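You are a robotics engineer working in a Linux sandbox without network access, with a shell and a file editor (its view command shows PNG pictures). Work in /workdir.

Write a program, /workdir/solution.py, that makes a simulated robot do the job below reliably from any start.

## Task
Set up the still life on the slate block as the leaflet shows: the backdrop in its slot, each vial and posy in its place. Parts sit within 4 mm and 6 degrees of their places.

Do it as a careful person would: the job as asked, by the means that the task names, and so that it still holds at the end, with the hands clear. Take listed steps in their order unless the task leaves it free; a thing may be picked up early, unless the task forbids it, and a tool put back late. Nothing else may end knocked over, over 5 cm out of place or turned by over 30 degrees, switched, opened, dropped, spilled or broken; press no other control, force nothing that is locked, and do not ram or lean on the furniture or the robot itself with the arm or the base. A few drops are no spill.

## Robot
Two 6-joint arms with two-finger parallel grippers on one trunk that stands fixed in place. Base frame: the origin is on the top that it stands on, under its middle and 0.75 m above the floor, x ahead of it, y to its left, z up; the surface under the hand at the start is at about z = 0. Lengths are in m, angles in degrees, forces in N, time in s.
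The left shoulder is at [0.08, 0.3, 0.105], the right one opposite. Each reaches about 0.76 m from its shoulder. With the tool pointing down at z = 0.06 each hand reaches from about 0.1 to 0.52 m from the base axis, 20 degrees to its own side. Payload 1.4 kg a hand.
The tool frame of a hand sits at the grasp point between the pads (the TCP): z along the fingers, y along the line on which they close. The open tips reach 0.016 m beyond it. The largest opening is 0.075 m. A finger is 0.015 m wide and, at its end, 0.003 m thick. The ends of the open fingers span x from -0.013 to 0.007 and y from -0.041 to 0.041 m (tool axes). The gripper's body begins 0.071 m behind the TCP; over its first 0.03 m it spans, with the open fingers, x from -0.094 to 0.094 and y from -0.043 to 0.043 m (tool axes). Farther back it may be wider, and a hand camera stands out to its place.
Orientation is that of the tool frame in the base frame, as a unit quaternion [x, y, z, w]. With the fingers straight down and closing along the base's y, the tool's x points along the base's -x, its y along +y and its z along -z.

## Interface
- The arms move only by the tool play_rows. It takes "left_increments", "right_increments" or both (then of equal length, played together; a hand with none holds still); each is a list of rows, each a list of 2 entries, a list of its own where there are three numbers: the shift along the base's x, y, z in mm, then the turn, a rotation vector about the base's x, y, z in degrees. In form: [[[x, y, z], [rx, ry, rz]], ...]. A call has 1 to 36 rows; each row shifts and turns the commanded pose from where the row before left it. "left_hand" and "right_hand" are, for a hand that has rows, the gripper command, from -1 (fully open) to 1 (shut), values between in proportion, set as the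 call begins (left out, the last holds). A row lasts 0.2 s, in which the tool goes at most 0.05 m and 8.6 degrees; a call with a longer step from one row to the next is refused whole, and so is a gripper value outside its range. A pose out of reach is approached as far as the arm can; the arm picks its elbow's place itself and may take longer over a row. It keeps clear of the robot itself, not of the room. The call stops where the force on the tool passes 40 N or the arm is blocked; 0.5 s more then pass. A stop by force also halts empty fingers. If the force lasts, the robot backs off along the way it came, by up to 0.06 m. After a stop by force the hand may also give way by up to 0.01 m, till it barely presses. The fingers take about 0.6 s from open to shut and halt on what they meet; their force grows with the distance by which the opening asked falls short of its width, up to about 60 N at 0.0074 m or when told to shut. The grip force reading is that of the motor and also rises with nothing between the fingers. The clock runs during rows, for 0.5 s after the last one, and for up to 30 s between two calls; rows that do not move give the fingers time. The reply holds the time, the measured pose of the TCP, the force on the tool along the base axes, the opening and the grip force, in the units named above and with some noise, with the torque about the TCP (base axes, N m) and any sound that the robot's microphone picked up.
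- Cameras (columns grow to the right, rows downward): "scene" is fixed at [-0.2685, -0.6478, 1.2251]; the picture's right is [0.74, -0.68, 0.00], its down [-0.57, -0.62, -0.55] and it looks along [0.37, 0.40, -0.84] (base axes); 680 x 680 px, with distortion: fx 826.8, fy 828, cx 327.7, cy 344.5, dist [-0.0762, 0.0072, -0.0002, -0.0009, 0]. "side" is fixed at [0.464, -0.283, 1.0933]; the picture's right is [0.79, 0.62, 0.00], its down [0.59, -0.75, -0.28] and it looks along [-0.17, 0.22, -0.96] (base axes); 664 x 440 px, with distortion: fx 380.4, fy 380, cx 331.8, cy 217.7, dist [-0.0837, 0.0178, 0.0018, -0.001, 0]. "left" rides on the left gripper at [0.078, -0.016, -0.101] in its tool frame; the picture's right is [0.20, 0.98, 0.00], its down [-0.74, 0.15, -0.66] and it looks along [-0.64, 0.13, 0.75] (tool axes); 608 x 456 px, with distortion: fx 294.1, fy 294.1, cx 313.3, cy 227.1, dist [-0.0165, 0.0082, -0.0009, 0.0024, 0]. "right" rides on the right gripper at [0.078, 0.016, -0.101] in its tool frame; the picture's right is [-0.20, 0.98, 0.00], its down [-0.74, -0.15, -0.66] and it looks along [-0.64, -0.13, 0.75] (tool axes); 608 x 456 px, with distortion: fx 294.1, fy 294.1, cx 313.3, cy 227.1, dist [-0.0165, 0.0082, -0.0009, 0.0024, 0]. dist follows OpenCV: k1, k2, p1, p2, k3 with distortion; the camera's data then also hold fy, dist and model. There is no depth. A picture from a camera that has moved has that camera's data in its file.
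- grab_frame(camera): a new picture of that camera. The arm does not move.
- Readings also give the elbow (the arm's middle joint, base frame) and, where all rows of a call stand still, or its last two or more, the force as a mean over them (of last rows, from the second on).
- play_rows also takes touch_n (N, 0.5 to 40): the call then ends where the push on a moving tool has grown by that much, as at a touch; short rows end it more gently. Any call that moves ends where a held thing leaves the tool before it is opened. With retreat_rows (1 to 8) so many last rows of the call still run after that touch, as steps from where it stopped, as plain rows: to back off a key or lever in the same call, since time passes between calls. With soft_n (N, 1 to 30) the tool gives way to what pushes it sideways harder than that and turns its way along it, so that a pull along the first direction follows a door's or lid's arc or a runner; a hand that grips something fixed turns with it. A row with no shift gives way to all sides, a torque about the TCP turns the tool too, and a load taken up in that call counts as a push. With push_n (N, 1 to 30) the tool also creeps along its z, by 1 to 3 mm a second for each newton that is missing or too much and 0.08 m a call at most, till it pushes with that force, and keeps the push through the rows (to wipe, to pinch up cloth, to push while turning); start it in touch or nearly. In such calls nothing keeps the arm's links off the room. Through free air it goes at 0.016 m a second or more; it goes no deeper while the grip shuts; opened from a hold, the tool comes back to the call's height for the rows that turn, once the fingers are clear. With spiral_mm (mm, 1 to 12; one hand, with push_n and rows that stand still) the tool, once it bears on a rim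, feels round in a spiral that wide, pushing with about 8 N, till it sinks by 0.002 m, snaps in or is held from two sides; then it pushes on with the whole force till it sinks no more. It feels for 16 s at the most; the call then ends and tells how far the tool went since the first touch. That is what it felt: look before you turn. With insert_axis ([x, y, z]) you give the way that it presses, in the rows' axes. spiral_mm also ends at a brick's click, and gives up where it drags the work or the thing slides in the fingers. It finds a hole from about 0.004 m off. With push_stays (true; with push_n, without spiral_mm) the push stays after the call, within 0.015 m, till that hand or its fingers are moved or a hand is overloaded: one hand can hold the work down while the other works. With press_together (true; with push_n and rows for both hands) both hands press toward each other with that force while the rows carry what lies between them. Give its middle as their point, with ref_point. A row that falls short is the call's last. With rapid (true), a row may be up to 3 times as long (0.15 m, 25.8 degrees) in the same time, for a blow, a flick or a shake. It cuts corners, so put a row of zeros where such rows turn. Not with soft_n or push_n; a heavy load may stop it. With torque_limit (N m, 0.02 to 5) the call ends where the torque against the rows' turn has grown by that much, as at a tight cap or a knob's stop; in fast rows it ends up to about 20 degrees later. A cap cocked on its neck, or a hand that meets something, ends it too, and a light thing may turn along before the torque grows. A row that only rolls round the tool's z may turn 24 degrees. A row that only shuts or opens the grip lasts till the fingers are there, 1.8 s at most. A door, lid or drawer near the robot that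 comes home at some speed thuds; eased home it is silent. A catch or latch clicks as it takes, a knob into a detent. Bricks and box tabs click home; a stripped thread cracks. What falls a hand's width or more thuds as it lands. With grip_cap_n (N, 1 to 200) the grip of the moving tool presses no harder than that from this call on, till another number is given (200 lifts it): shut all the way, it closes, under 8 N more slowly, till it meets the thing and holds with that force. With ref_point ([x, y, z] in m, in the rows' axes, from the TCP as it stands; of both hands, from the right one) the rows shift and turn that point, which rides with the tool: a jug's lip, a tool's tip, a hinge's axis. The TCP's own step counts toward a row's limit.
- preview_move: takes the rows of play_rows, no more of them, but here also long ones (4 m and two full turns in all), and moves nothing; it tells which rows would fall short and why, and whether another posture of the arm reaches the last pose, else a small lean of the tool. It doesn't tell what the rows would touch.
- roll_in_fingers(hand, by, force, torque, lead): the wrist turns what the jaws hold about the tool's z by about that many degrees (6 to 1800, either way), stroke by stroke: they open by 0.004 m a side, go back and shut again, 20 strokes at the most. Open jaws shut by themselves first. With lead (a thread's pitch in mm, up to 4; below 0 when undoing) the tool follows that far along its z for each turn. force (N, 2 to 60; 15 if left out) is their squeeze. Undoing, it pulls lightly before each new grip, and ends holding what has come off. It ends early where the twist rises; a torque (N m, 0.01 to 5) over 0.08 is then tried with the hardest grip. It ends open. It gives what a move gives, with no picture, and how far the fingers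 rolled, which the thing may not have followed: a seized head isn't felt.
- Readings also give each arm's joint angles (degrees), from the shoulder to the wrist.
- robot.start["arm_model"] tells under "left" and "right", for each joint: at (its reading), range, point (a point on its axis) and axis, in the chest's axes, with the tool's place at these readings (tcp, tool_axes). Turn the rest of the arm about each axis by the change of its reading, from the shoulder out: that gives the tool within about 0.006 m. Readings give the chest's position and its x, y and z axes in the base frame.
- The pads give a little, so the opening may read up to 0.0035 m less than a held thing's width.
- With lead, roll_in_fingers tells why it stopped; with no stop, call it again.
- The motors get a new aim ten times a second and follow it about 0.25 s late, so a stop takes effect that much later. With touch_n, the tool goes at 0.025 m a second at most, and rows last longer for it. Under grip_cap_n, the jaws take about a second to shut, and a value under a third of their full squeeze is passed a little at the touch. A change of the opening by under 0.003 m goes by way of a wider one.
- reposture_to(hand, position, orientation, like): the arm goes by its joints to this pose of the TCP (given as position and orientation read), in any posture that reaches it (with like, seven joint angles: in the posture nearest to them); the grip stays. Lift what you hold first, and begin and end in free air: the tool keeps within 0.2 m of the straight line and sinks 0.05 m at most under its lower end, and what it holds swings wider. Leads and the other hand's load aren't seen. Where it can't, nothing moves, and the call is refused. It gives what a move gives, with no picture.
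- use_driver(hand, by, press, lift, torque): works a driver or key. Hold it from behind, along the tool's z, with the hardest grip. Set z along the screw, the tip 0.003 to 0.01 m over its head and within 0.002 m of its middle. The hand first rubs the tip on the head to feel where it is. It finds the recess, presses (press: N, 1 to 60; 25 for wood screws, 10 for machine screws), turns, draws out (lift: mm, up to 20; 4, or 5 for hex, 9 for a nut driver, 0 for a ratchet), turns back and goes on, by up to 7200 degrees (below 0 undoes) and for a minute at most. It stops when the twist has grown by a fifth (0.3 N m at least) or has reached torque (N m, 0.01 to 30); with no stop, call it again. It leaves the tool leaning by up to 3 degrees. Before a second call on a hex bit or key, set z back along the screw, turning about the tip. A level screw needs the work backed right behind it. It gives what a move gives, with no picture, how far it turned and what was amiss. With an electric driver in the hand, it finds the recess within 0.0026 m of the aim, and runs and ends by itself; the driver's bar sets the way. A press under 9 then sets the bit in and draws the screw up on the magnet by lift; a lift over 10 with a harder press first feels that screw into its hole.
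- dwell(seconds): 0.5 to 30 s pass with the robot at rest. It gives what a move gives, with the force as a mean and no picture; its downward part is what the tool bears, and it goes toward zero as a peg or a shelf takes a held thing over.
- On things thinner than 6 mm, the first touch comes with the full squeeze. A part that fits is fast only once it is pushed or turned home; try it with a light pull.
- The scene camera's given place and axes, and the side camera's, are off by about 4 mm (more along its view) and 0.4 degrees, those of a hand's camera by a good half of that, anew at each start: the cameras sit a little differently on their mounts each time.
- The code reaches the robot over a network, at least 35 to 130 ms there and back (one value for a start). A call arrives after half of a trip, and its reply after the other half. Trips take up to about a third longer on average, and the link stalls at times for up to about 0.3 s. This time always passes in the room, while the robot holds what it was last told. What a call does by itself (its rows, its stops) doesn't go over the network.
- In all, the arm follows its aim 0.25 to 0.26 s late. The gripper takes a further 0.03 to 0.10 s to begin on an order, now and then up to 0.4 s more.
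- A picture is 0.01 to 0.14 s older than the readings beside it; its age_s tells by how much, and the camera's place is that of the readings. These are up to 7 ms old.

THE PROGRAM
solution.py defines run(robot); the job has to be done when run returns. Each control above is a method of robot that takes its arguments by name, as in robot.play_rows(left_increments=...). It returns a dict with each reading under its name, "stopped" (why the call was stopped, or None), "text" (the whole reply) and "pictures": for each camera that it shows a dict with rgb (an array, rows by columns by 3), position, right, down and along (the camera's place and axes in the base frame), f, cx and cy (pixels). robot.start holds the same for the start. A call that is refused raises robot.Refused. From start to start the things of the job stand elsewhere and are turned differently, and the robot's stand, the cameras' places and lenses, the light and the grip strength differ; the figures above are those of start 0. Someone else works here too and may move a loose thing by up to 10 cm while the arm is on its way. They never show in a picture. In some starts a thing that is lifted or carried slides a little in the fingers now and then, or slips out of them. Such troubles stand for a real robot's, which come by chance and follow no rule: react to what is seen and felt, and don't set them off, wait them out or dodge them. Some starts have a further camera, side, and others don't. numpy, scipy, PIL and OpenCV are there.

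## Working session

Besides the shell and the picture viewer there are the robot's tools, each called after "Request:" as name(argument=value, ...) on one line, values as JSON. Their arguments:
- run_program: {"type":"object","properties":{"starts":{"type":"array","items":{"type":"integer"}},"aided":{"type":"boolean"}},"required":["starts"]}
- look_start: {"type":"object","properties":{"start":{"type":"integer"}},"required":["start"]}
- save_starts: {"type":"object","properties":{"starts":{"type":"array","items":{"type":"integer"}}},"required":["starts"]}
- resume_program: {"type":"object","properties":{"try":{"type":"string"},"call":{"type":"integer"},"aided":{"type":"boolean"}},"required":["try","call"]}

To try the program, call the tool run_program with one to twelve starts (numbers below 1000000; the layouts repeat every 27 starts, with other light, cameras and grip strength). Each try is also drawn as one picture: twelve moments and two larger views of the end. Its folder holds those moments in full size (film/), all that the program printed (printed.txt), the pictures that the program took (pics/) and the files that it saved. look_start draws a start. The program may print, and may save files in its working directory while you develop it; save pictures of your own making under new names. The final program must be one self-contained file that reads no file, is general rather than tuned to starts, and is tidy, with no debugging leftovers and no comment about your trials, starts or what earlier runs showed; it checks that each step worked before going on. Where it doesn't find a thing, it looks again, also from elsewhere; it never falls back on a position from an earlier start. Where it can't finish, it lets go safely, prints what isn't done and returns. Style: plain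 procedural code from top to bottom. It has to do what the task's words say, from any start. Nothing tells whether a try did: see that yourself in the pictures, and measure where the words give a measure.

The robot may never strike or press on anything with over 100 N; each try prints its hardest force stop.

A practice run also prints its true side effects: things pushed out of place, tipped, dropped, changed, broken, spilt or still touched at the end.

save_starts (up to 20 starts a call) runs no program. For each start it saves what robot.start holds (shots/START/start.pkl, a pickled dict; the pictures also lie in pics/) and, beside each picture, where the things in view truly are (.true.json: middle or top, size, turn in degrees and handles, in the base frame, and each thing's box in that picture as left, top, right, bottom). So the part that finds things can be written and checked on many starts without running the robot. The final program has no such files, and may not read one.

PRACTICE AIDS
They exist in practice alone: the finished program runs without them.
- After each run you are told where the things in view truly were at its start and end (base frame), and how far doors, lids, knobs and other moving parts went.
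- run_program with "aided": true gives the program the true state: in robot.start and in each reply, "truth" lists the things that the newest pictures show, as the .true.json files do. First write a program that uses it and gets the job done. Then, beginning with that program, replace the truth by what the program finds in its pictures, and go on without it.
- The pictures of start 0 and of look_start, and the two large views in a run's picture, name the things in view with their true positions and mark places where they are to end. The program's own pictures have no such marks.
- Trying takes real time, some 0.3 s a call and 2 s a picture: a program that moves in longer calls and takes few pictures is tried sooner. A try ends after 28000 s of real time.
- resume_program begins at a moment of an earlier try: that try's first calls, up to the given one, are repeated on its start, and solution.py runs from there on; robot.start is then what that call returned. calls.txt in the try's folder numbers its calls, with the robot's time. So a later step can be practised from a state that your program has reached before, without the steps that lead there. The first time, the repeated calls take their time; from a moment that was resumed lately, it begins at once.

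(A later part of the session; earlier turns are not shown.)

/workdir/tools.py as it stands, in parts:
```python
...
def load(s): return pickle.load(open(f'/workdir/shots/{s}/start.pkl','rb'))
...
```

Request:
run_program(starts=[0,2,4,6,9,10,11,13,14], aided=true)

```text
start 0: the program ran to its end; ended at 917 s after 330 calls; force stops 0; side effects: sl posy teal is still touched; picture: runs/013_start0/film.png
truly, at the start (base frame, m): slate block middle [0.366, -0.22, 0.015], turned 55.0 degrees; backdrop board middle [0.556, 0.096, 0.116], turned -111.0 degrees; short glass vial middle [0.404, -0.02, 0.028], turned -142.0 degrees; pink dried posy middle [0.274, -0.474, 0.02], turned -84.0 degrees; medium glass vial middle [0.241, -0.105, 0.036], turned -166.0 degrees; yellow dried posy middle [0.204, -0.481, 0.02], turned -84.0 degrees; tall glass vial middle [0.258, 0.187, 0.044], turned -65.0 degrees; teal dried posy middle [0.344, -0.467, 0.02], turned -84.0 degrees; stem rest middle [0.266, -0.399, 0.007], turned -84.0 degrees; still life leaflet middle [0.608, -0.237, 0.133], turned -97.0 degrees; slotted block middle [0.558, 0.095, 0.013], turned -111.0 degrees; clear pane middle [0.276, 0.663, 0.095], turned -90.0 degrees; slotted block middle [0.277, 0.663, 0.013], turned -90.0 degrees
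truly, at the end (base frame, m): slate block middle [0.366, -0.219, 0.015], turned 55.0 degrees; backdrop board middle [0.338, -0.201, 0.118], turned -125.0 degrees; short glass vial middle [0.418, -0.176, 0.036], turned -34.0 degrees; pink dried posy middle [0.419, -0.177, 0.118], turned 85.0 degrees; medium glass vial middle [0.344, -0.283, 0.044], turned -20.0 degrees; yellow dried posy middle [0.204, -0.481, 0.02], turned -81.0 degrees; tall glass vial middle [0.381, -0.23, 0.052], turned -46.0 degrees; teal dried posy middle [0.344, -0.467, 0.02], turned 140.0 degrees; stem rest middle [0.266, -0.399, 0.007], turned -84.0 degrees; still life leaflet middle [0.608, -0.237, 0.133], turned -97.0 degrees; clear pane middle [0.276, 0.663, 0.095], turned -90.0 degrees
the right hand didn't get hold of teal

start 2: the program ran to its end; ended at 519 s after 193 calls; force stops 0; side effects: none; picture: runs/013_start2/film.png
truly, at the start (base frame, m): slate block middle [0.196, -0.172, 0.015], turned 116.0 degrees; backdrop board middle [0.286, 0.146, 0.116], turned -12.0 degrees; short glass vial middle [0.419, -0.075, 0.028], turned -178.0 degrees; pink dried posy middle [0.489, -0.436, 0.02], turned -14.0 degrees; medium glass vial middle [0.36, -0.073, 0.036], turned -41.0 degrees; yellow dried posy middle [0.472, -0.504, 0.02], turned -14.0 degrees; tall glass vial middle [0.099, 0.067, 0.044], turned -41.0 degrees; teal dried posy middle [0.506, -0.368, 0.02], turned -14.0 degrees; slotted block middle [0.286, 0.148, 0.013], turned -12.0 degrees; stem rest middle [0.416, -0.418, 0.007], turned -14.0 degrees; still life leaflet middle [0.56, -0.025, 0.133], turned -44.0 degrees
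truly, at the end (base frame, m): slate block middle [0.196, -0.172, 0.015], turned 116.0 degrees; backdrop board middle [0.27, -0.136, 0.029], turned -56.0 degrees; short glass vial middle [0.419, -0.075, 0.028], turned -178.0 degrees; pink dried posy middle [0.489, -0.436, 0.02], turned -14.0 degrees; medium glass vial middle [0.329, -0.039, 0.01], turned 45.0 degrees; yellow dried posy middle [0.472, -0.504, 0.02], turned -14.0 degrees; tall glass vial middle [0.099, 0.067, 0.044], turned -41.0 degrees; teal dried posy middle [0.506, -0.368, 0.02], turned -14.0 degrees; still life leaflet middle [0.56, -0.025, 0.133], turned -44.0 degrees; slotted block middle [0.286, 0.148, 0.013], turned -12.0 degrees; stem rest middle [0.416, -0.418, 0.007], turned -14.0 degrees
the left hand didn't get hold of blue

start 4: the program ran to its end; ended at 885 s after 335 calls; force stops 0; side effects: sl posy teal is still touched; picture: runs/013_start4/film.png
truly, at the start (base frame, m): slate block middle [0.32, -0.086, 0.015], turned 56.0 degrees; backdrop board middle [0.284, 0.138, 0.116], turned -26.0 degrees; short glass vial middle [0.229, 0.071, 0.028], turned 25.0 degrees; pink dried posy middle [0.472, -0.301, 0.02], turned -32.0 degrees; medium glass vial middle [0.151, -0.059, 0.036], turned -121.0 degrees; yellow dried posy middle [0.435, -0.361, 0.02], turned -32.0 degrees; tall glass vial middle [0.178, 0.06, 0.044], turned -7.0 degrees; teal dried posy middle [0.509, -0.241, 0.02], turned -32.0 degrees; stem rest middle [0.408, -0.262, 0.007], turned -32.0 degrees; slotted block middle [0.285, 0.14, 0.013], turned -26.0 degrees; still life leaflet middle [0.638, -0.068, 0.133], turned -44.0 degrees
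truly, at the end (base frame, m): slate block middle [0.32, -0.086, 0.015], turned 56.0 degrees; backdrop board middle [0.291, -0.068, 0.118], turned -124.0 degrees; short glass vial middle [0.371, -0.042, 0.036], turned -59.0 degrees; pink dried posy middle [0.369, -0.039, 0.118], turned 84.0 degrees; yellow dried posy middle [0.435, -0.361, 0.02], turned -32.0 degrees; tall glass vial middle [0.335, -0.096, 0.052], turned 17.0 degrees; teal dried posy middle [0.509, -0.241, 0.021], turned -142.0 degrees; stem rest middle [0.408, -0.262, 0.007], turned -32.0 degrees; still life leaflet middle [0.638, -0.068, 0.133], turned -44.0 degrees; slotted block middle [0.285, 0.139, 0.013], turned -26.0 degrees
the right hand didn't get hold of teal

start 6: the program ran to its end; ended at 856 s after 301 calls; force stops 0; side effects: sl posy pink is still touched; picture: runs/013_start6/film.png
truly, at the start (base frame, m): slate block middle [0.335, -0.269, 0.015], turned 39.0 degrees; backdrop board middle [0.294, 0.091, 0.116], turned -48.0 degrees; short glass vial middle [0.303, -0.097, 0.028], turned -143.0 degrees; pink dried posy middle [0.62, -0.359, 0.02], turned -28.0 degrees; medium glass vial middle [0.19, -0.048, 0.036], turned -70.0 degrees; yellow dried posy middle [0.587, -0.42, 0.02], turned -28.0 degrees; tall glass vial middle [0.238, 0.05, 0.044], turned -34.0 degrees; teal dried posy middle [0.654, -0.297, 0.02], turned -28.0 degrees; stem rest middle [0.555, -0.323, 0.007], turned -28.0 degrees; slotted block middle [0.296, 0.092, 0.013], turned -48.0 degrees; still life leaflet middle [0.512, 0.082, 0.133], turned -45.0 degrees
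truly, at the end (base frame, m): slate block middle [0.335, -0.269, 0.015], turned 39.0 degrees; backdrop board middle [0.316, -0.245, 0.118], turned -141.0 degrees; short glass vial middle [0.397, -0.243, 0.036], turned -38.0 degrees; pink dried posy middle [0.621, -0.359, 0.021], turned 54.0 degrees; medium glass vial middle [0.296, -0.324, 0.044], turned -101.0 degrees; yellow dried posy middle [0.587, -0.42, 0.02], turned -29.0 degrees; teal dried posy middle [0.654, -0.297, 0.02], turned -29.0 degrees; stem rest middle [0.555, -0.323, 0.007], turned -28.0 degrees; slotted block middle [0.296, 0.092, 0.013], turned -48.0 degrees; still life leaflet middle [0.512, 0.082, 0.133], turned -45.0 degrees
the right hand didn't get hold of pink

start 9: the program ran to its end; ended at 921 s after 325 calls; force stops 0; side effects: sl posy yellow is still touched; picture: runs/013_start9/film.png
truly, at the start (base frame, m): slate block middle [0.303, -0.256, 0.015], turned -158.0 degrees; backdrop board middle [0.495, 0.135, 0.116], turned -74.0 degrees; short glass vial middle [0.181, -0.099, 0.028], turned -170.0 degrees; pink dried posy middle [0.262, -0.488, 0.02], turned -85.0 degrees; medium glass vial middle [0.197, 0.107, 0.036], turned -74.0 degrees; yellow dried posy middle [0.192, -0.493, 0.02], turned -85.0 degrees; tall glass vial middle [0.386, 0.162, 0.044], turned -80.0 degrees; teal dried posy middle [0.332, -0.482, 0.02], turned -85.0 degrees; slotted block middle [0.497, 0.136, 0.013], turned -74.0 degrees; stem rest middle [0.256, -0.413, 0.007], turned -85.0 degrees; still life leaflet middle [0.607, -0.219, 0.133], turned -83.0 degrees; clear pane middle [0.276, 0.663, 0.095], turned -90.0 degrees; slotted block middle [0.277, 0.663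, 0.013], turned -90.0 degrees
truly, at the end (base frame, m): slate block middle [0.303, -0.256, 0.015], turned -158.0 degrees; backdrop board middle [0.313, -0.282, 0.118], turned -158.0 degrees; short glass vial middle [0.236, -0.264, 0.036], turned -41.0 degrees; pink dried posy middle [0.262, -0.488, 0.02], turned -88.0 degrees; medium glass vial middle [0.356, -0.215, 0.044], turned 84.0 degrees; yellow dried posy middle [0.193, -0.493, 0.02], turned 130.0 degrees; tall glass vial middle [0.296, -0.239, 0.052], turned -131.0 degrees; teal dried posy middle [0.332, -0.482, 0.02], turned -89.0 degrees; stem rest middle [0.256, -0.413, 0.007], turned -85.0 degrees; slotted block middle [0.496, 0.136, 0.013], turned -74.0 degrees; clear pane middle [0.276, 0.663, 0.095], turned -90.0 degrees
the right hand didn't get hold of yellow

start 10: the program ran to its end; ended at 746 s after 278 calls; force stops 0; side effects: none; picture: runs/013_start10/film.png
truly, at the start (base frame, m): slate block middle [0.392, -0.129, 0.015], turned -101.0 degrees; backdrop board middle [0.443, 0.134, 0.116], turned -101.0 degrees; short glass vial middle [0.209, -0.085, 0.028], turned -104.0 degrees; pink dried posy middle [0.379, -0.373, 0.02], turned -91.0 degrees; medium glass vial middle [0.265, -0.217, 0.036], turned 162.0 degrees; yellow dried posy middle [0.309, -0.372, 0.02], turned -91.0 degrees; tall glass vial middle [0.306, 0.199, 0.044], turned -119.0 degrees; teal dried posy middle [0.449, -0.374, 0.02], turned -91.0 degrees; stem rest middle [0.381, -0.298, 0.007], turned -91.0 degrees; slotted block middle [0.445, 0.134, 0.013], turned -101.0 degrees; still life leaflet middle [0.617, -0.163, 0.133], turned -93.0 degrees; clear pane middle [0.276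, 0.663, 0.095], turned -90.0 degrees; slotted block middle [0.277, 0.663, 0.013], turned -90.0 degrees
truly, at the end (base frame, m): slate block middle [0.392, -0.129, 0.015], turned -101.0 degrees; backdrop board middle [0.428, -0.136, 0.118], turned -101.0 degrees; short glass vial middle [0.209, -0.085, 0.028], turned -104.0 degrees; pink dried posy middle [0.379, -0.373, 0.02], turned -91.0 degrees; medium glass vial middle [0.387, -0.062, 0.044], turned 79.0 degrees; yellow dried posy middle [0.309, -0.372, 0.02], turned -91.0 degrees; tall glass vial middle [0.374, -0.126, 0.052], turned -172.0 degrees; teal dried posy middle [0.449, -0.374, 0.02], turned -91.0 degrees; stem rest middle [0.381, -0.298, 0.007], turned -91.0 degrees; slotted block middle [0.443, 0.134, 0.013], turned -101.0 degrees; still life leaflet middle [0.617, -0.163, 0.133], turned -93.0 degrees
the left hand didn't get hold of green

start 11: the program ran to its end; ended at 996 s after 358 calls; force stops 0; side effects: sl posy yellow is still touched; picture: runs/013_start11/film.png
truly, at the start (base frame, m): slate block middle [0.329, -0.171, 0.015], turned -90.0 degrees; backdrop board middle [0.469, 0.136, 0.116], turned -109.0 degrees; short glass vial middle [0.486, -0.266, 0.028], turned -106.0 degrees; pink dried posy middle [0.392, -0.446, 0.02], turned -107.0 degrees; medium glass vial middle [0.321, 0.224, 0.036], turned -42.0 degrees; yellow dried posy middle [0.325, -0.425, 0.02], turned -107.0 degrees; tall glass vial middle [0.369, 0.146, 0.044], turned -90.0 degrees; teal dried posy middle [0.459, -0.467, 0.02], turned -107.0 degrees; slotted block middle [0.471, 0.135, 0.013], turned -109.0 degrees; stem rest middle [0.415, -0.374, 0.007], turned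 -107.0 degrees; clear pane middle [0.276, 0.663, 0.095], turned -90.0 degrees; slotted block middle [0.277, 0.663, 0.013], turned -90.0 degrees
truly, at the end (base frame, m): slate block middle [0.329, -0.171, 0.015], turned -91.0 degrees; backdrop board middle [0.354, -0.168, 0.129], turned -90.0 degrees; short glass vial middle [0.31, -0.236, 0.036], turned -58.0 degrees; pink dried posy middle [0.392, -0.446, 0.02], turned -121.0 degrees; medium glass vial middle [0.311, -0.106, 0.044], turned 74.0 degrees; yellow dried posy middle [0.326, -0.425, 0.021], turned -73.0 degrees; tall glass vial middle [0.31, -0.172, 0.052], turned -145.0 degrees; teal dried posy middle [0.459, -0.467, 0.02], turned -118.0 degrees; stem rest middle [0.415, -0.374, 0.007], turned -107.0 degrees; slotted block middle [0.47, 0.136, 0.013], turned -109.0 degrees; still life leaflet middle [0.63, -0.183, 0.133], turned -90.0 degrees; clear pane middle [0.276, 0.663, 0.095], turned -90.0 degrees
the right hand didn't get hold of yellow

start 13: the program ran to its end; ended at 774 s after 289 calls; force stops 0; side effects: sl posy yellow is still touched; picture: runs/013_start13/film.png
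truly, at the start (base frame, m): slate block middle [0.224, -0.157, 0.015], turned 100.0 degrees; backdrop board middle [0.401, 0.191, 0.116], turned -59.0 degrees; short glass vial middle [0.318, -0.157, 0.028], turned 50.0 degrees; pink dried posy middle [0.319, -0.413, 0.02], turned -76.0 degrees; medium glass vial middle [0.335, -0.225, 0.036], turned -151.0 degrees; yellow dried posy middle [0.25, -0.429, 0.02], turned -76.0 degrees; tall glass vial middle [0.192, 0.182, 0.044], turned -123.0 degrees; teal dried posy middle [0.387, -0.396, 0.02], turned -76.0 degrees; slotted block middle [0.399, 0.188, 0.013], turned -59.0 degrees; stem rest middle [0.301, -0.34, 0.007], turned -76.0 degrees; still life leaflet middle [0.581, -0.162, 0.133], turned -91.0 degrees; clear pane middle [0.226, 0.713, 0.095], turned -90.0 degrees
truly, at the end (base frame, m): slate block middle [0.224, -0.157, 0.015], turned 100.0 degrees; backdrop board middle [0.188, -0.162, 0.118], turned -80.0 degrees; short glass vial middle [0.231, -0.09, 0.036], turned 55.0 degrees; pink dried posy middle [0.319, -0.413, 0.02], turned -79.0 degrees; medium glass vial middle [0.253, -0.218, 0.044], turned 164.0 degrees; yellow dried posy middle [0.249, -0.43, 0.021], turned 133.0 degrees; tall glass vial middle [0.242, -0.154, 0.052], turned -156.0 degrees; teal dried posy middle [0.387, -0.396, 0.02], turned -79.0 degrees; stem rest middle [0.301, -0.34, 0.007], turned -76.0 degrees; slotted block middle [0.395, 0.187, 0.013], turned -59.0 degrees; still life leaflet middle [0.581, -0.162, 0.133], turned -91.0 degrees
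the right hand didn't get hold of yellow

start 14: the program ran to its end; ended at 960 s after 362 calls; force stops 0; side effects: sl posy yellow is still touched; picture: runs/013_start14/film.png
truly, at the start (base frame, m): slate block middle [0.25, -0.21, 0.015], turned -161.0 degrees; backdrop board middle [0.587, 0.092, 0.116], turned -117.0 degrees; short glass vial middle [0.303, -0.105, 0.028], turned -4.0 degrees; pink dried posy middle [0.307, -0.497, 0.02], turned -113.0 degrees; medium glass vial middle [0.391, -0.05, 0.036], turned 153.0 degrees; yellow dried posy middle [0.243, -0.47, 0.02], turned -113.0 degrees; tall glass vial middle [0.285, 0.19, 0.044], turned -51.0 degrees; teal dried posy middle [0.371, -0.525, 0.02], turned -113.0 degrees; still life leaflet middle [0.584, -0.273, 0.133], turned -91.0 degrees; stem rest middle [0.336, -0.428, 0.007], turned -113.0 degrees; slotted block middle [0.589, 0.091, 0.013], turned -117.0 degrees; clear pane middle [0.276, 0.663, 0.095], turned -90.0 degrees; slotted block middle [0.277, 0.663, 0.013], turned -90.0 degrees
truly, at the end (base frame, m): slate block middle [0.25, -0.21, 0.015], turned -161.0 degrees; backdrop board middle [0.25, -0.242, 0.129], turned -161.0 degrees; short glass vial middle [0.183, -0.214, 0.036], turned -10.0 degrees; pink dried posy middle [0.307, -0.497, 0.02], turned -114.0 degrees; medium glass vial middle [0.306, -0.172, 0.044], turned 129.0 degrees; yellow dried posy middle [0.243, -0.47, 0.02], turned -34.0 degrees; tall glass vial middle [0.244, -0.193, 0.052], turned -69.0 degrees; teal dried posy middle [0.371, -0.525, 0.02], turned -114.0 degrees; stem rest middle [0.336, -0.428, 0.007], turned -113.0 degrees; still life leaflet middle [0.584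, -0.273, 0.133], turned -91.0 degrees; clear pane middle [0.276, 0.663, 0.095], turned -90.0 degrees
the right hand didn't get hold of yellow
```

```bash
cd /workdir; for s in 0 2; do echo == $s; cut -c1-230 runs/013_start$s/dev.txt | grep -v -e 'glide miss' -e 'settle miss' | head -90; done
```

```text
== 0
[61 175s cpu33] saved cal MB 217
[61 175s cpu34] PLAN board 0.02 right (-80,100,60) None
[64 186s cpu34] board verdict 1 change [ 0.1  0.   0.  -0.  -0.  -0. ] away miss [-0.4 -0.6 -0.6 -0.3  0.2 -0.2]
[68 194s cpu34]   width 0.0021 59.6 miss [-0.4 -0.5  2.7  0.  -0.3 -0. ]
[75 209s cpu35]   measured [{'board': 1, 'block': 1}, {'board': 1, 'block': 1}, {'board': 1, 'block': 0}] in tool [ 0.56 -0.33  0.57  0.15  0.42  0.26] sd [0.83 0.82 1.29 0.16 0.1  0.14]
[75 209s cpu35] saved board MB 217
[82 232s cpu35] T board 1 -1 1 4 7 1.0 1.2 [1.8 0.6] [-6.1  0.3  4.1] [-7.1  0.1 -1.6] [-6.4  0.3 -5.1] [  1.   -0.8 -11.5] [ -1.4   0.8 -11.3]
[89 253s cpu35] T board 1 1 -1 4 2 1.0 1.2 [-0.3 -0.9] [-4.4  0.5  7.7] [-5.1 -0.1 -0.8] [ -9.6   1.1 -10.8] [ 1.1 -0.1 -7.7] [ -0.7   2.1 -14.6]
[97 278s cpu35] T board 1 1 -1 4 7 1.0 0.6 [ 0.4 -0.3] [-4.5 -1.4  3.2] [-7.6  1.1 -1.2] [-10.7   0.8  -9.8] [ 1.5 -0.8 -3.9] [-0.4  1.9 -9.8]
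[104 298s cpu35] T board 1 1 1 4 2 2.0 2.4 [-1.1 -1.7] [-6.9 -1.6  5.5] [-8.3 -1.5 -0.7] [-18.1  -1.5 -18. ] [-0.4 -1.3 -9.7] [ -1.8  -1.8 -12.3]
[112 322s cpu35] T board 1 1 -1 4 7 1.0 1.2 [ 0.2 -0.3] [-4.8 -0.5  5. ] [-4.7  0.1 -1. ] [-9.6  0.  -9.1] [ 1.3 -1.  -6.5] [ -0.2   1.7 -15. ]
[120 346s cpu35] T board 1 -1 -1 4 2 2.0 1.2 [-0.2  0.9] [-3.9 -3.2  4.5] [-4.3 -0.9 -0.4] [-1.5 -0.8 -7.3] [ 1.   1.1 -9.1] [ -1.5  -0.5 -10. ]
[127 368s cpu35] T board 0 -1 -1 4 7 1.0 0.6 [0.4 1. ] [-5.3 -1.7  3. ] [-4.8  1.7  0.1] [-4.6  2.1 -0.7] [ 0.3  0.9 -5.9] [-2.6 -0.9 -7.8]
[134 388s cpu36] T board 0 -1 1 4 7 2.0 2.4 [ 0. -0.] [-4.4  0.2  5.8] [-4.3  1.1 -0.4] [-6.3 -0.6 -0.9] [-6.2 -3.7 -1. ] [-6.7 -2.9 -0.9]
[141 406s cpu36] T board 1 1 1 4 2 2.0 1.2 [-0. -0.] [-4.4 -2.2  7.1] [-12.5  -2.5 -11. ] [-12.5  -2.5 -11. ] [  0.8  -0.9 -10.3] [ -1.2  -2.3 -12.6]
[142 409s cpu36]   deep [-1.  -0.9  0.6 -0.2  0.2 -0.1]
[146 414s cpu36] saved afterboard MB 217
[146 414s cpu37] PLAN green 0.007 right (-2,45,-30) None
[151 431s cpu38] green verdict 1 change [-0.   0.1  0.  -0.  -0.   0. ] away miss [-0.7  0.2 -2.5  0.1  0.2 -0.3]
[158 449s cpu38]   width 0.0188 60.2 miss [ 1.5  1.3  2.   0.5 -0.5  0. ]
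[166 477s cpu40]   measured [{'green': 1, 'block': 1}, {'green': 1, 'block': 0}, {'green': 0, 'block': 0}] in tool [-2.28  0.27  0.86 -0.17 -7.17 -0.11] sd [1.87 0.71 1.17 0.62 3.59 0.66]
[166 477s cpu40] saved green MB 217
[171 494s cpu40] T green 0 0 0 6 0 3.0 1.5 [-0.4 -0.4] [0.1 0.4 3.5] [-0.   1.5 -2. ] [ 0.9 -0.4 -2.4] [-0.4 -1.6 -2.1]
[177 511s cpu40] T green 0 0 0 6 0 1.5 0.75 [0.7 0.2] [0.9 0.5 5.4] [0.5 1.5 1.8] [ 1.5 -1.3 -3.5] [ 0.3 -1.2 -3.2]
[183 528s cpu40] T green 0 0 0 6 0 3.0 3.0 [0.8 1.3] [ 1.2 -1.1  5.8] [-2.5 -2.  -2.3] [ 9.2 -5.2 -1.2] [ 8.8 -4.2 -0.9]
[189 546s cpu40] T green 1 0 0 12 0 3.0 3.0 [ 0. -0.] [-1.3 -0.6  4.6] [-0.5 -3.  -4.2] [ 8.  -0.9 -9.9] [  5.9  -1.8 -12.2]
[190 548s cpu40]   deep [ 3.8 -0.1  4.1 -0.5 -0.2 -0.5]
[194 553s cpu40] saved aftergreen MB 217
[194 553s cpu41] PLAN blue 0.019 right (-2,61,-30) None
[199 572s cpu42] blue verdict 1 change [ 0.  0. -0. -0.  0. -0.] away miss [-1.1  0.   0.4  0.4  0.3 -0.1]
[203 581s cpu42]   width 0.0188 60.1 miss [-0.6 -0.4  0.8  0.   0.1  0.1]
[211 606s cpu43]   measured [{'blue': 1, 'block': 1}, {'blue': 1, 'block': 0}, {'blue': 0, 'block': 0}] in tool [-1.8   0.27  0.31  0.69 -1.75  0.38] sd [1.02 0.69 0.88 0.55 0.39 0.65]
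[211 606s cpu43] saved blue MB 217
[216 622s cpu43] T blue 0 0 0 0 0 1.5 1.5 [1.  0.8] [-1.6  0.5  4.4] [-2.4  1.1 -1.4] [-1.9 -0.9 -1.2] [-3.1 -1.6 -1.9]
[222 639s cpu43] T blue 0 0 0 0 0 1.5 0.75 [-0.2  0.4] [ 0.2 -0.2  5.1] [ 2.2 -3.1 -0.7] [ 2.4 -2.6 -1. ] [ 2.9 -2.  -1.5]
[228 656s cpu43] T blue 0 0 0 0 0 1.5 0.75 [0.6 0. ] [-0.1 -0.7  5.1] [ 0.7 -1.1 -1.3] [ 1.1 -1.2 -1.3] [ 2.  -0.7 -1.8]
[234 673s cpu43] T blue 0 0 0 12 0 1.5 0.75 [0. 0.] [-1.   1.3  4.5] [ 1.2 -1.5 -1.3] [ 1.8 -1.3 -1.7] [ 2.3  0.4 -1.6]
[240 691s cpu43] T blue 1 0 0 12 0 3.0 1.5 [ 0. -0.] [-0.8  0.3  4.5] [-0.3  3.5 -2.9] [ 4.   1.  -7.8] [  2.5   0.3 -14.8]
[241 694s cpu43]   deep [ 2.5 -1.5 -0.1 -0.1 -0.5  0.1]
[245 698s cpu44] saved afterblue MB 217
[245 698s cpu44] PLAN orange 0.011 right (-1,73,60) None
[250 714s cpu44] orange verdict 1 change [-0.  0.  0. -0. -0.  0.] away miss [-1.  -0.3 -1.3 -0.   0.4  0.4]
[254 723s cpu44]   width 0.0188 59.5 miss [-0.5 -0.1  0.2 -0.1  0.   0.3]
[262 749s cpu46]   measured [{'orange': 0, 'block': 0}, {'orange': 1, 'block': 0}, {'orange': 0, 'block': 0}] in tool [ 2.96 -0.33 -0.78  0.33 -4.31 -0.56] sd [1.56 0.7  3.86 0.61 1.31 0.43]
[262 749s cpu46] saved orange MB 222
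[267 766s cpu46] T orange 1 0 0 0 0 3.0 3.0 [-0.4  0.8] [-0.2 -0.8  5.3] [-0.8  1.8 -2. ] [ 1.4 -2.3 -8.8] [ -1.4  -1.3 -11.2]
[273 783s cpu46] T orange 0 0 0 0 0 3.0 1.5 [-0.4 -0.1] [-0.2 -0.3  6.4] [ 1.1  2.9 -1.9] [ 1.3  1.2 -2.4] [-1.8  1.  -2.5]
[279 800s cpu46] T orange 0 0 0 0 0 1.5 0.75 [0.1 0.7] [0.7 0.1 4.7] [-0.8 -2.5 -1.9] [ 0.  -1.8 -2. ] [-1.8 -0.8 -2.4]
[285 817s cpu46] T orange 1 0 0 6 0 3.0 3.0 [-0.  0.] [-1.5 -0.1  4.9] [-0.7 -3.1 -2.4] [ 2.9  1.  -5.4] [  1.    1.3 -14.4]
[286 819s cpu46]   deep [ 1.5 -0.6  5.4 -0.2 -0.1 -0. ]
[290 824s cpu46] saved afterorange MB 222
[290 824s cpu49] PLAN pink 0.014 right (-6,82,72) None
[294 840s cpu49] pink verdict 1 change [ 0.2 -0.  -0.1 -0.1 -0.  -0.3] away miss [ 0.9 -0.9  0.4  0.2 -0.4  0.5]
[298 848s cpu49]   width 0.0065 9.1 miss [-0.4 -0.3  1.  -0.2 -0.1 -0.1]
[306 870s cpu50]   measured [{'pink': 0, 'block': 0}, {'pink': 0, 'block': 0}, {'pink': 0, 'block': 0}] in tool [0. 0. 0. 0. 0. 0.] sd [8.   1.   8.   0.69 5.73 0.69]
[306 870s cpu50] saved pink MB 222
[308 876s cpu50]   hover [ 0.4  1.2  0.8  0.1 -0.2  0.1] heading [  4.5  -0.  -12. ]
[309 882s cpu50]   offer 8 [-0.9 -1.1 -9.5 -0.5  0.4  0.1]
[310 886s cpu50]   deep [-0.6  0.5 -1.3  0.1  0.3  0.2]
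[318 891s cpu52] saved afterpink MB 226
[318 891s cpu53] PLAN teal 0.015 right (-6,82,72) None
[322 906s cpu53] teal verdict 1 change [ 0.1 -0.  -0.  -0.1 -0.  -0.1] away miss [-0.4  0.6  1.5  0.2 -0.4  0.2]
[326 917s cpu53]   width 0.0053 16.6 miss [ 0.1  0.1  0.8  0.  -0.1 -0. ]
[326 917s cpu53] TROUBLE st):
  File "solution.py", line 1728, in run
    if name not in job['done']: bring(job,name)
                                ~~~~~^^^^^^^^^^
  File "solution.py", line 1610, in bring
    reach_and_grip(job, name, choice)
    ~~~~~~~~~~~~~~^^^^^^^^^^^^^^^^^^^
  File "solution.py", line 1478, in reach_and_grip
    check(holding(job, hand, name), f"the {hand} hand didn't get hold of {name}")
    ~~~~~^^^^^^^^^^^^^^^^^^^^^^^^^^^^^^^^^^^^^^^^^^^^^^^^^^^^^^^^^^^^^^^^^^^^^^^^
  File "solution.py", line 977, in check
    raise RuntimeError(trouble)
RuntimeError: the right hand didn't get hold of teal

[330 917s cpu53] saved end MB 227
== 2
[58 173s cpu35] saved cal MB 211
[58 173s cpu35] PLAN board 0.02 left (0,190,40) None
[61 183s cpu36] board verdict 1 change [ 0.  -0.2 -0.  -0.   0.   0. ] away miss [-0.3  0.9  1.  -0.3  0.  -0.2]
[65 192s cpu36]   width 0.0021 55.0 miss [-0.6  0.6  0.2  0.   0.1  0. ]
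[71 203s cpu37]   measured [{'board': 0, 'block': 0}, {'board': 0, 'block': 0}, {'board': 1, 'block': 0}] in tool [ 6.65  0.03 -5.07  1.17 -3.17  1.04] sd [2.82 1.   3.04 0.6  0.6  0.63]
[71 203s cpu37] saved board MB 211
[80 232s cpu37] T board 0 -1 -1 4 7 1.0 1.2 [0.3 2.4] [-3.8 -2.5  5. ] [-2.9 -4.  -2.5] [-4.9 -4.1  0. ] [-1.3 -2.3 -8.3] [-1.5 -1.9 -7.6]
[88 254s cpu37] T board 0 -1 -1 4 2 2.0 1.2 [-1.2  0.6] [-3.8 -1.   6.4] [-0.5 -2.2 -5. ] [-0.5 -2.2 -5. ] [-0.3 -2.6 -5.8] [-5.2  0.2 -4.3]
[95 275s cpu37] T board 0 -1 -1 4 7 2.0 2.4 [ 0.5 -0.4] [-5.7  0.3  3.3] [-2.5 -1.  -3.7] [ -4.   11.  -11.5] [-3.7  3.2 -5.5] [-5.3  1.9 -3.4]
[102 293s cpu37] T board 0 -1 1 4 2 1.0 1.2 [-1.3 -1.6] [-4.3 -1.3  2.3] [-1.1 -1.7 -5. ] [-1.1 -1.7 -5. ] [-0.2 -2.6 -5. ] [-2.5 -4.5 -3. ]
[111 318s cpu37] T board 0 -1 -1 4 7 2.0 2.4 [0.4 0.6] [-6.6 -0.5  5.1] [-4.2 -4.  -5.8] [-4.2 -4.  -5.8] [-4.4 -2.2 -5.8] [-1.5 -2.1 -8.2]
[117 333s cpu37] T board 0 -1 1 4 2 2.0 1.2 [-0.5 -0.4] [-4.6  0.   6.9] [-1.6  0.6 -5.9] [-1.6  0.6 -5.9] [-1.1 -0.7 -5.6] [-6.4 -0.9 -4.2]
[123 348s cpu37] T board 0 -1 1 4 2 1.0 1.2 [0.8 1.6] [-6.5  1.3  8.2] [-4.   1.9 -6. ] [-4.   1.9 -6. ] [-2.9 -0.2 -7.2] [-2.3  1.2 -4.4]
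[131 370s cpu37] T board 0 -1 -1 4 2 1.0 1.2 [-0.  0.] [-3.5 -0.5  4.9] [-2.9 -1.3 -5. ] [-2.9 -1.3 -5. ] [-2.6 -0.6 -5.1] [-5.5  3.5 -3.7]
[137 385s cpu37] T board 0 -1 -1 4 7 1.0 0.6 [-0.  0.] [-5.  -0.   4.3] [-2.9 -2.6 -5. ] [-2.9 -2.6 -5. ] [-2.9 -0.6 -5.6] [-6.9  1.2 -4.3]
[145 409s cpu37] T board 0 -1 -1 4 7 2.0 2.4 [-0. -0.] [-6.3 -0.6  4.6] [-4.1 -2.8 -3.6] [-2.8 -0.4 -6.9] [ -1.4  -2.1 -12.3] [-7.4  0.5 -3.7]
[152 428s cpu37] T board 0 -1 1 4 2 1.0 1.2 [-0.  0.] [-6.3  0.3  5.4] [-1.5  0.6 -5.4] [-1.5  0.6 -5.4] [-1.4  0.5 -6.4] [-4.7 -2.  -4.6]
[158 443s cpu37] T board 0 -1 1 4 7 1.0 1.2 [0. 0.] [-5.5 -0.8  6.2] [-2.   0.2 -5.7] [-2.   0.2 -5.7] [-6.4 -2.9 -5.8] [-6.4 -4.  -3.4]
[167 468s cpu37] T board 0 -1 -1 4 7 2.0 2.4 [-0.  0.] [-5.  -0.8  6.9] [-3.  -0.8 -6.4] [-3.  -0.8 -6.4] [ -0.8  -1.1 -11.5] [-5.1  1.5 -3.4]
[173 483s cpu37] T board 0 -1 -1 4 7 2.0 1.2 [-0.  0.] [-4.1  1.2  5.7] [-2.2 -1.3 -5.7] [-2.2 -1.3 -5.7] [-0.6  0.3 -6.1] [-3.7  0.4 -3.1]
[175 487s cpu37]   deep [ 7.3 -0.5 19.5 -0.4 -2.4  0.2]
[179 493s cpu38] saved afterboard MB 211
[179 493s cpu39] PLAN blue 0.018 left (-1,57,60) None
[182 500s cpu39] blue verdict 1 change [ 1.   0.1 -0.1 -0.   0.   0. ] away miss [ 0.6 -0.3  2.1 -0.1 -0.2  0. ]
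[189 519s cpu39]   width 0.0 39.8 miss [ 1.4 -0.   3.6 -0.  -0.5  0.4]
[189 519s cpu39] TROUBLE ast):
  File "solution.py", line 1728, in run
    if name not in job['done']: bring(job,name)
                                ~~~~~^^^^^^^^^^
  File "solution.py", line 1610, in bring
    reach_and_grip(job, name, choice)
    ~~~~~~~~~~~~~~^^^^^^^^^^^^^^^^^^^
  File "solution.py", line 1478, in reach_and_grip
    check(holding(job, hand, name), f"the {hand} hand didn't get hold of {name}")
    ~~~~~^^^^^^^^^^^^^^^^^^^^^^^^^^^^^^^^^^^^^^^^^^^^^^^^^^^^^^^^^^^^^^^^^^^^^^^^
  File "solution.py", line 977, in check
    raise RuntimeError(trouble)
RuntimeError: the left hand didn't get hold of blue

[193 519s cpu39] saved end MB 211
```

```bash
cd /workdir && cat tmp/ins.py tools.py; cat > tmp/tr.py <<'E'
exec(open('/workdir/an.py').read())
import collections
T=[]
for d in sorted(glob.glob('/workdir/runs/%s*'%sys.argv[1])):
    f=sorted(glob.glob(d+'/job_*end.pkl'))
    if not f: continue
    D=pickle.load(open(f[-1],'rb'))[3]
    for t in D.get('trials',[]): t['run']=d.split('start')[-1]; T.append(t)
def tab(T,keys):
    g=collections.defaultdict(list)
    for t in T: g[tuple(t[k] if k!='wrist' else t[k]>0 for k in keys)].append(t['ok'])
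    for k in sorted(g): print(dict(zip(keys,[x if isinstance(x,str) else float(x) for x in k])),sum(g[k]),'/',len(g[k]))
B=[t for t in T if t['name']=='board']; V=[t for t in T if t['name']!='board']
for k in (['run'],['ly'],['down','amp'],['wrist']): tab(B,k); print()
for k in (['run'],['lx','down','amp']): tab(V,k); print()
E
python tmp/tr.py 013
```

```text
# estimate vs truth through an insertion: python tmp/ins.py RUN name [n]
exec(open('/workdir/an.py').read())
from tools import NAMES
def tr(o,name):
    for t in o.get('truth') or []:
        if NAMES.get(t['name'])==name: return t
def show(run,name,n=30,brief=False):
    fs=sorted(glob.glob('/workdir/runs/%s/job_*_%s.pkl'%(run,name)))
    if not fs: return
    job,a,b,c=pickle.load(open(fs[-1],'rb')); STAND.update(a); JOINT_OFFSET.update(b); C=calls(run); k0=c['calls']
    hand=job['todo'][0]; B=job['world']['block']; tb=[tr(o[3],'block') for o in C if o[0]<=k0 and tr(o[3],'block')][-1]; cen=middle_of(name) if name not in POSIES else .105*UP
    seat=apply(inverse(B)@place_of(name,B),cen)
    for k,kind,kw,o in C:
        if k0<k<=k0+n and kind=='play_rows' and tr(o,name):
            take_readings(job,o); carry_along(job,hand); P=job['world'][name]; t=tr(o,name)
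            e=(apply(inverse(B),apply(P,cen))-seat)*1000; u=((np.array(t['centre'])-np.array(tb['centre'])*[1,1,0])@about(2,np.radians(tb['yaw']))-seat)*1000
            print(run[4:],name,k,len(kw.get(hand+'_increments',[])),'est',e.round(1),'true-est',(u-e).round(1),'tilt %.1f'%np.degrees(np.arccos(P[2,2])),t.get('tilt'),'F',o[hand+'_contact_force'],o[hand+'_width'])
            if brief: return
if len(sys.argv)>2: show(sys.argv[1],sys.argv[2],*map(int,sys.argv[3:]))
else:
    for r in sorted(glob.glob('/workdir/runs/%s_*'%sys.argv[1])):
        for n in THINGS[1:]: show(os.path.basename(r),n,brief=True)
import pickle, json, numpy as np, cv2, glob, os
def load(s): return pickle.load(open(f'/workdir/shots/{s}/start.pkl','rb'))
def truth(s):
    out={}
    for f in glob.glob(f'/workdir/shots/{s}/pics/*.true.json'):
        for t in json.load(open(f))['things']:
            out[(t['name'],tuple(t['centre']))]=t
    return list(out.values())
def mont(ims,cols,name,scale=1.0):
    h=max(i.shape[0] for i in ims); w=max(i.shape[1] for i in ims)
    rows=(len(ims)+cols-1)//cols
    M=np.zeros((rows*h,cols*w,3),np.uint8)
    for k,i in enumerate(ims):
        if i.ndim==2: i=np.dstack([i]*3)
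        M[(k//cols)*h:(k//cols)*h+i.shape[0],(k%cols)*w:(k%cols)*w+i.shape[1]]=i
    if scale!=1: M=cv2.resize(M,None,fx=scale,fy=scale,interpolation=cv2.INTER_AREA if scale<1 else cv2.INTER_CUBIC)
    cv2.imwrite('/workdir/tmp/'+name,M[...,::-1])
import sys; sys.path.insert(0,'/workdir/src')
NAMES={'slate block':'block','backdrop board':'board','short glass vial':'green','medium glass vial':'blue','tall glass vial':'orange','pink dried posy':'pink','teal dried posy':'teal','yellow dried posy':'yellow','stem rest':'rest','still life leaflet':'leaflet','slotted block':'holder'}
def true_world(T):
    from a_kin import flat_frame,frame,about
    if isinstance(T,int): T=truth(T)
    W={}; bd=[t for t in T if t['name']=='clear pane']
    for t in T:
        n=NAMES.get(t['name']); c=t['centre']
        if n is None or (n=='holder' and (c[1]>0.6 or c[0]<0.05)): continue
        P=flat_frame(c[0],c[1],np.radians(t['yaw']))
        if n=='board': P[2,3]=0.006
        if 'posy' in t['name']: P=P@frame(about(1,np.pi/2),(-0.105,0,0.02))
        W[n]=P
    return W
LAY=[s for s in range(27) if s!=22]
def perr(n,P,T):
    from a_kin import apply,inverse
    c=(0,0,.105) if n in('pink','teal','yellow') else (0,0,0)
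    d=np.linalg.norm((apply(P,c)-apply(T,c))[:2])*1000
    if n in('blue','green','orange'): return d,0
    k=2 if n in('pink','teal','yellow') else 0
    x=P[:3,k]@T[:3,k]
    if n in('board','rest','holder'): x=abs(x)
    return d,np.degrees(np.arccos(np.clip(x,-1,1)))

def read_joints(hand, reply):
    angles = np.delete(reply[hand + "_joint angles"], 2) - np.array([0, 0, 90, 0, 90, 0])
    return np.radians(angles) * {"left": np.array([-1, 1, 1, 1, 1, -1]), "right": np.array([1, 1, 1, 1, -1, 1])}[hand]
def full_world(s):
    TB={**pickle.load(open('/workdir/tmp/tables0.pkl','rb')),**pickle.load(open('/workdir/tmp/tables1.pkl','rb'))}
    W=true_world(s); W['table']=TB[s]['table']
    for n in TB[s]: W.setdefault(n,TB[s][n])
    return W
np.set_printoptions(precision=2,suppress=True,linewidth=190)
{'run': '0'} 7 / 9
{'run': '10'} 7 / 12
{'run': '11'} 0 / 14
{'run': '13'} 4 / 8
{'run': '14'} 1 / 14
{'run': '2'} 0 / 14
{'run': '4'} 8 / 8
{'run': '6'} 8 / 8
{'run': '9'} 6 / 9

{'ly': 2.0} 17 / 46
{'ly': 7.0} 24 / 50

{'down': 1.0, 'amp': 0.6} 8 / 25
{'down': 1.0, 'amp': 1.2} 9 / 21
{'down': 2.0, 'amp': 0.6} 14 / 26
{'down': 2.0, 'amp': 1.2} 10 / 24

{'wrist': 0.0} 28 / 49
{'wrist': 1.0} 13 / 47

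{'run': '0'} 4 / 13
{'run': '10'} 8 / 8
{'run': '11'} 10 / 12
{'run': '13'} 10 / 12
{'run': '14'} 7 / 13
{'run': '4'} 10 / 12
{'run': '6'} 8 / 12
{'run': '9'} 9 / 12

{'lx': 0.0, 'down': 1.5, 'amp': 0.5} 4 / 12
{'lx': 0.0, 'down': 1.5, 'amp': 1.0} 1 / 3
{'lx': 0.0, 'down': 3.0, 'amp': 0.5} 7 / 10
{'lx': 0.0, 'down': 3.0, 'amp': 1.0} 4 / 4
{'lx': 6.0, 'down': 1.5, 'amp': 0.5} 8 / 9
{'lx': 6.0, 'down': 1.5, 'amp': 1.0} 6 / 8
{'lx': 6.0, 'down': 3.0, 'amp': 0.5} 9 / 10
{'lx': 6.0, 'down': 3.0, 'amp': 1.0} 6 / 8
{'lx': 12.0, 'down': 1.5, 'amp': 0.5} 3 / 6
{'lx': 12.0, 'down': 1.5, 'amp': 1.0} 3 / 4
{'lx': 12.0, 'down': 3.0, 'amp': 0.5} 4 / 6
{'lx': 12.0, 'down': 3.0, 'amp': 1.0} 11 / 14
```

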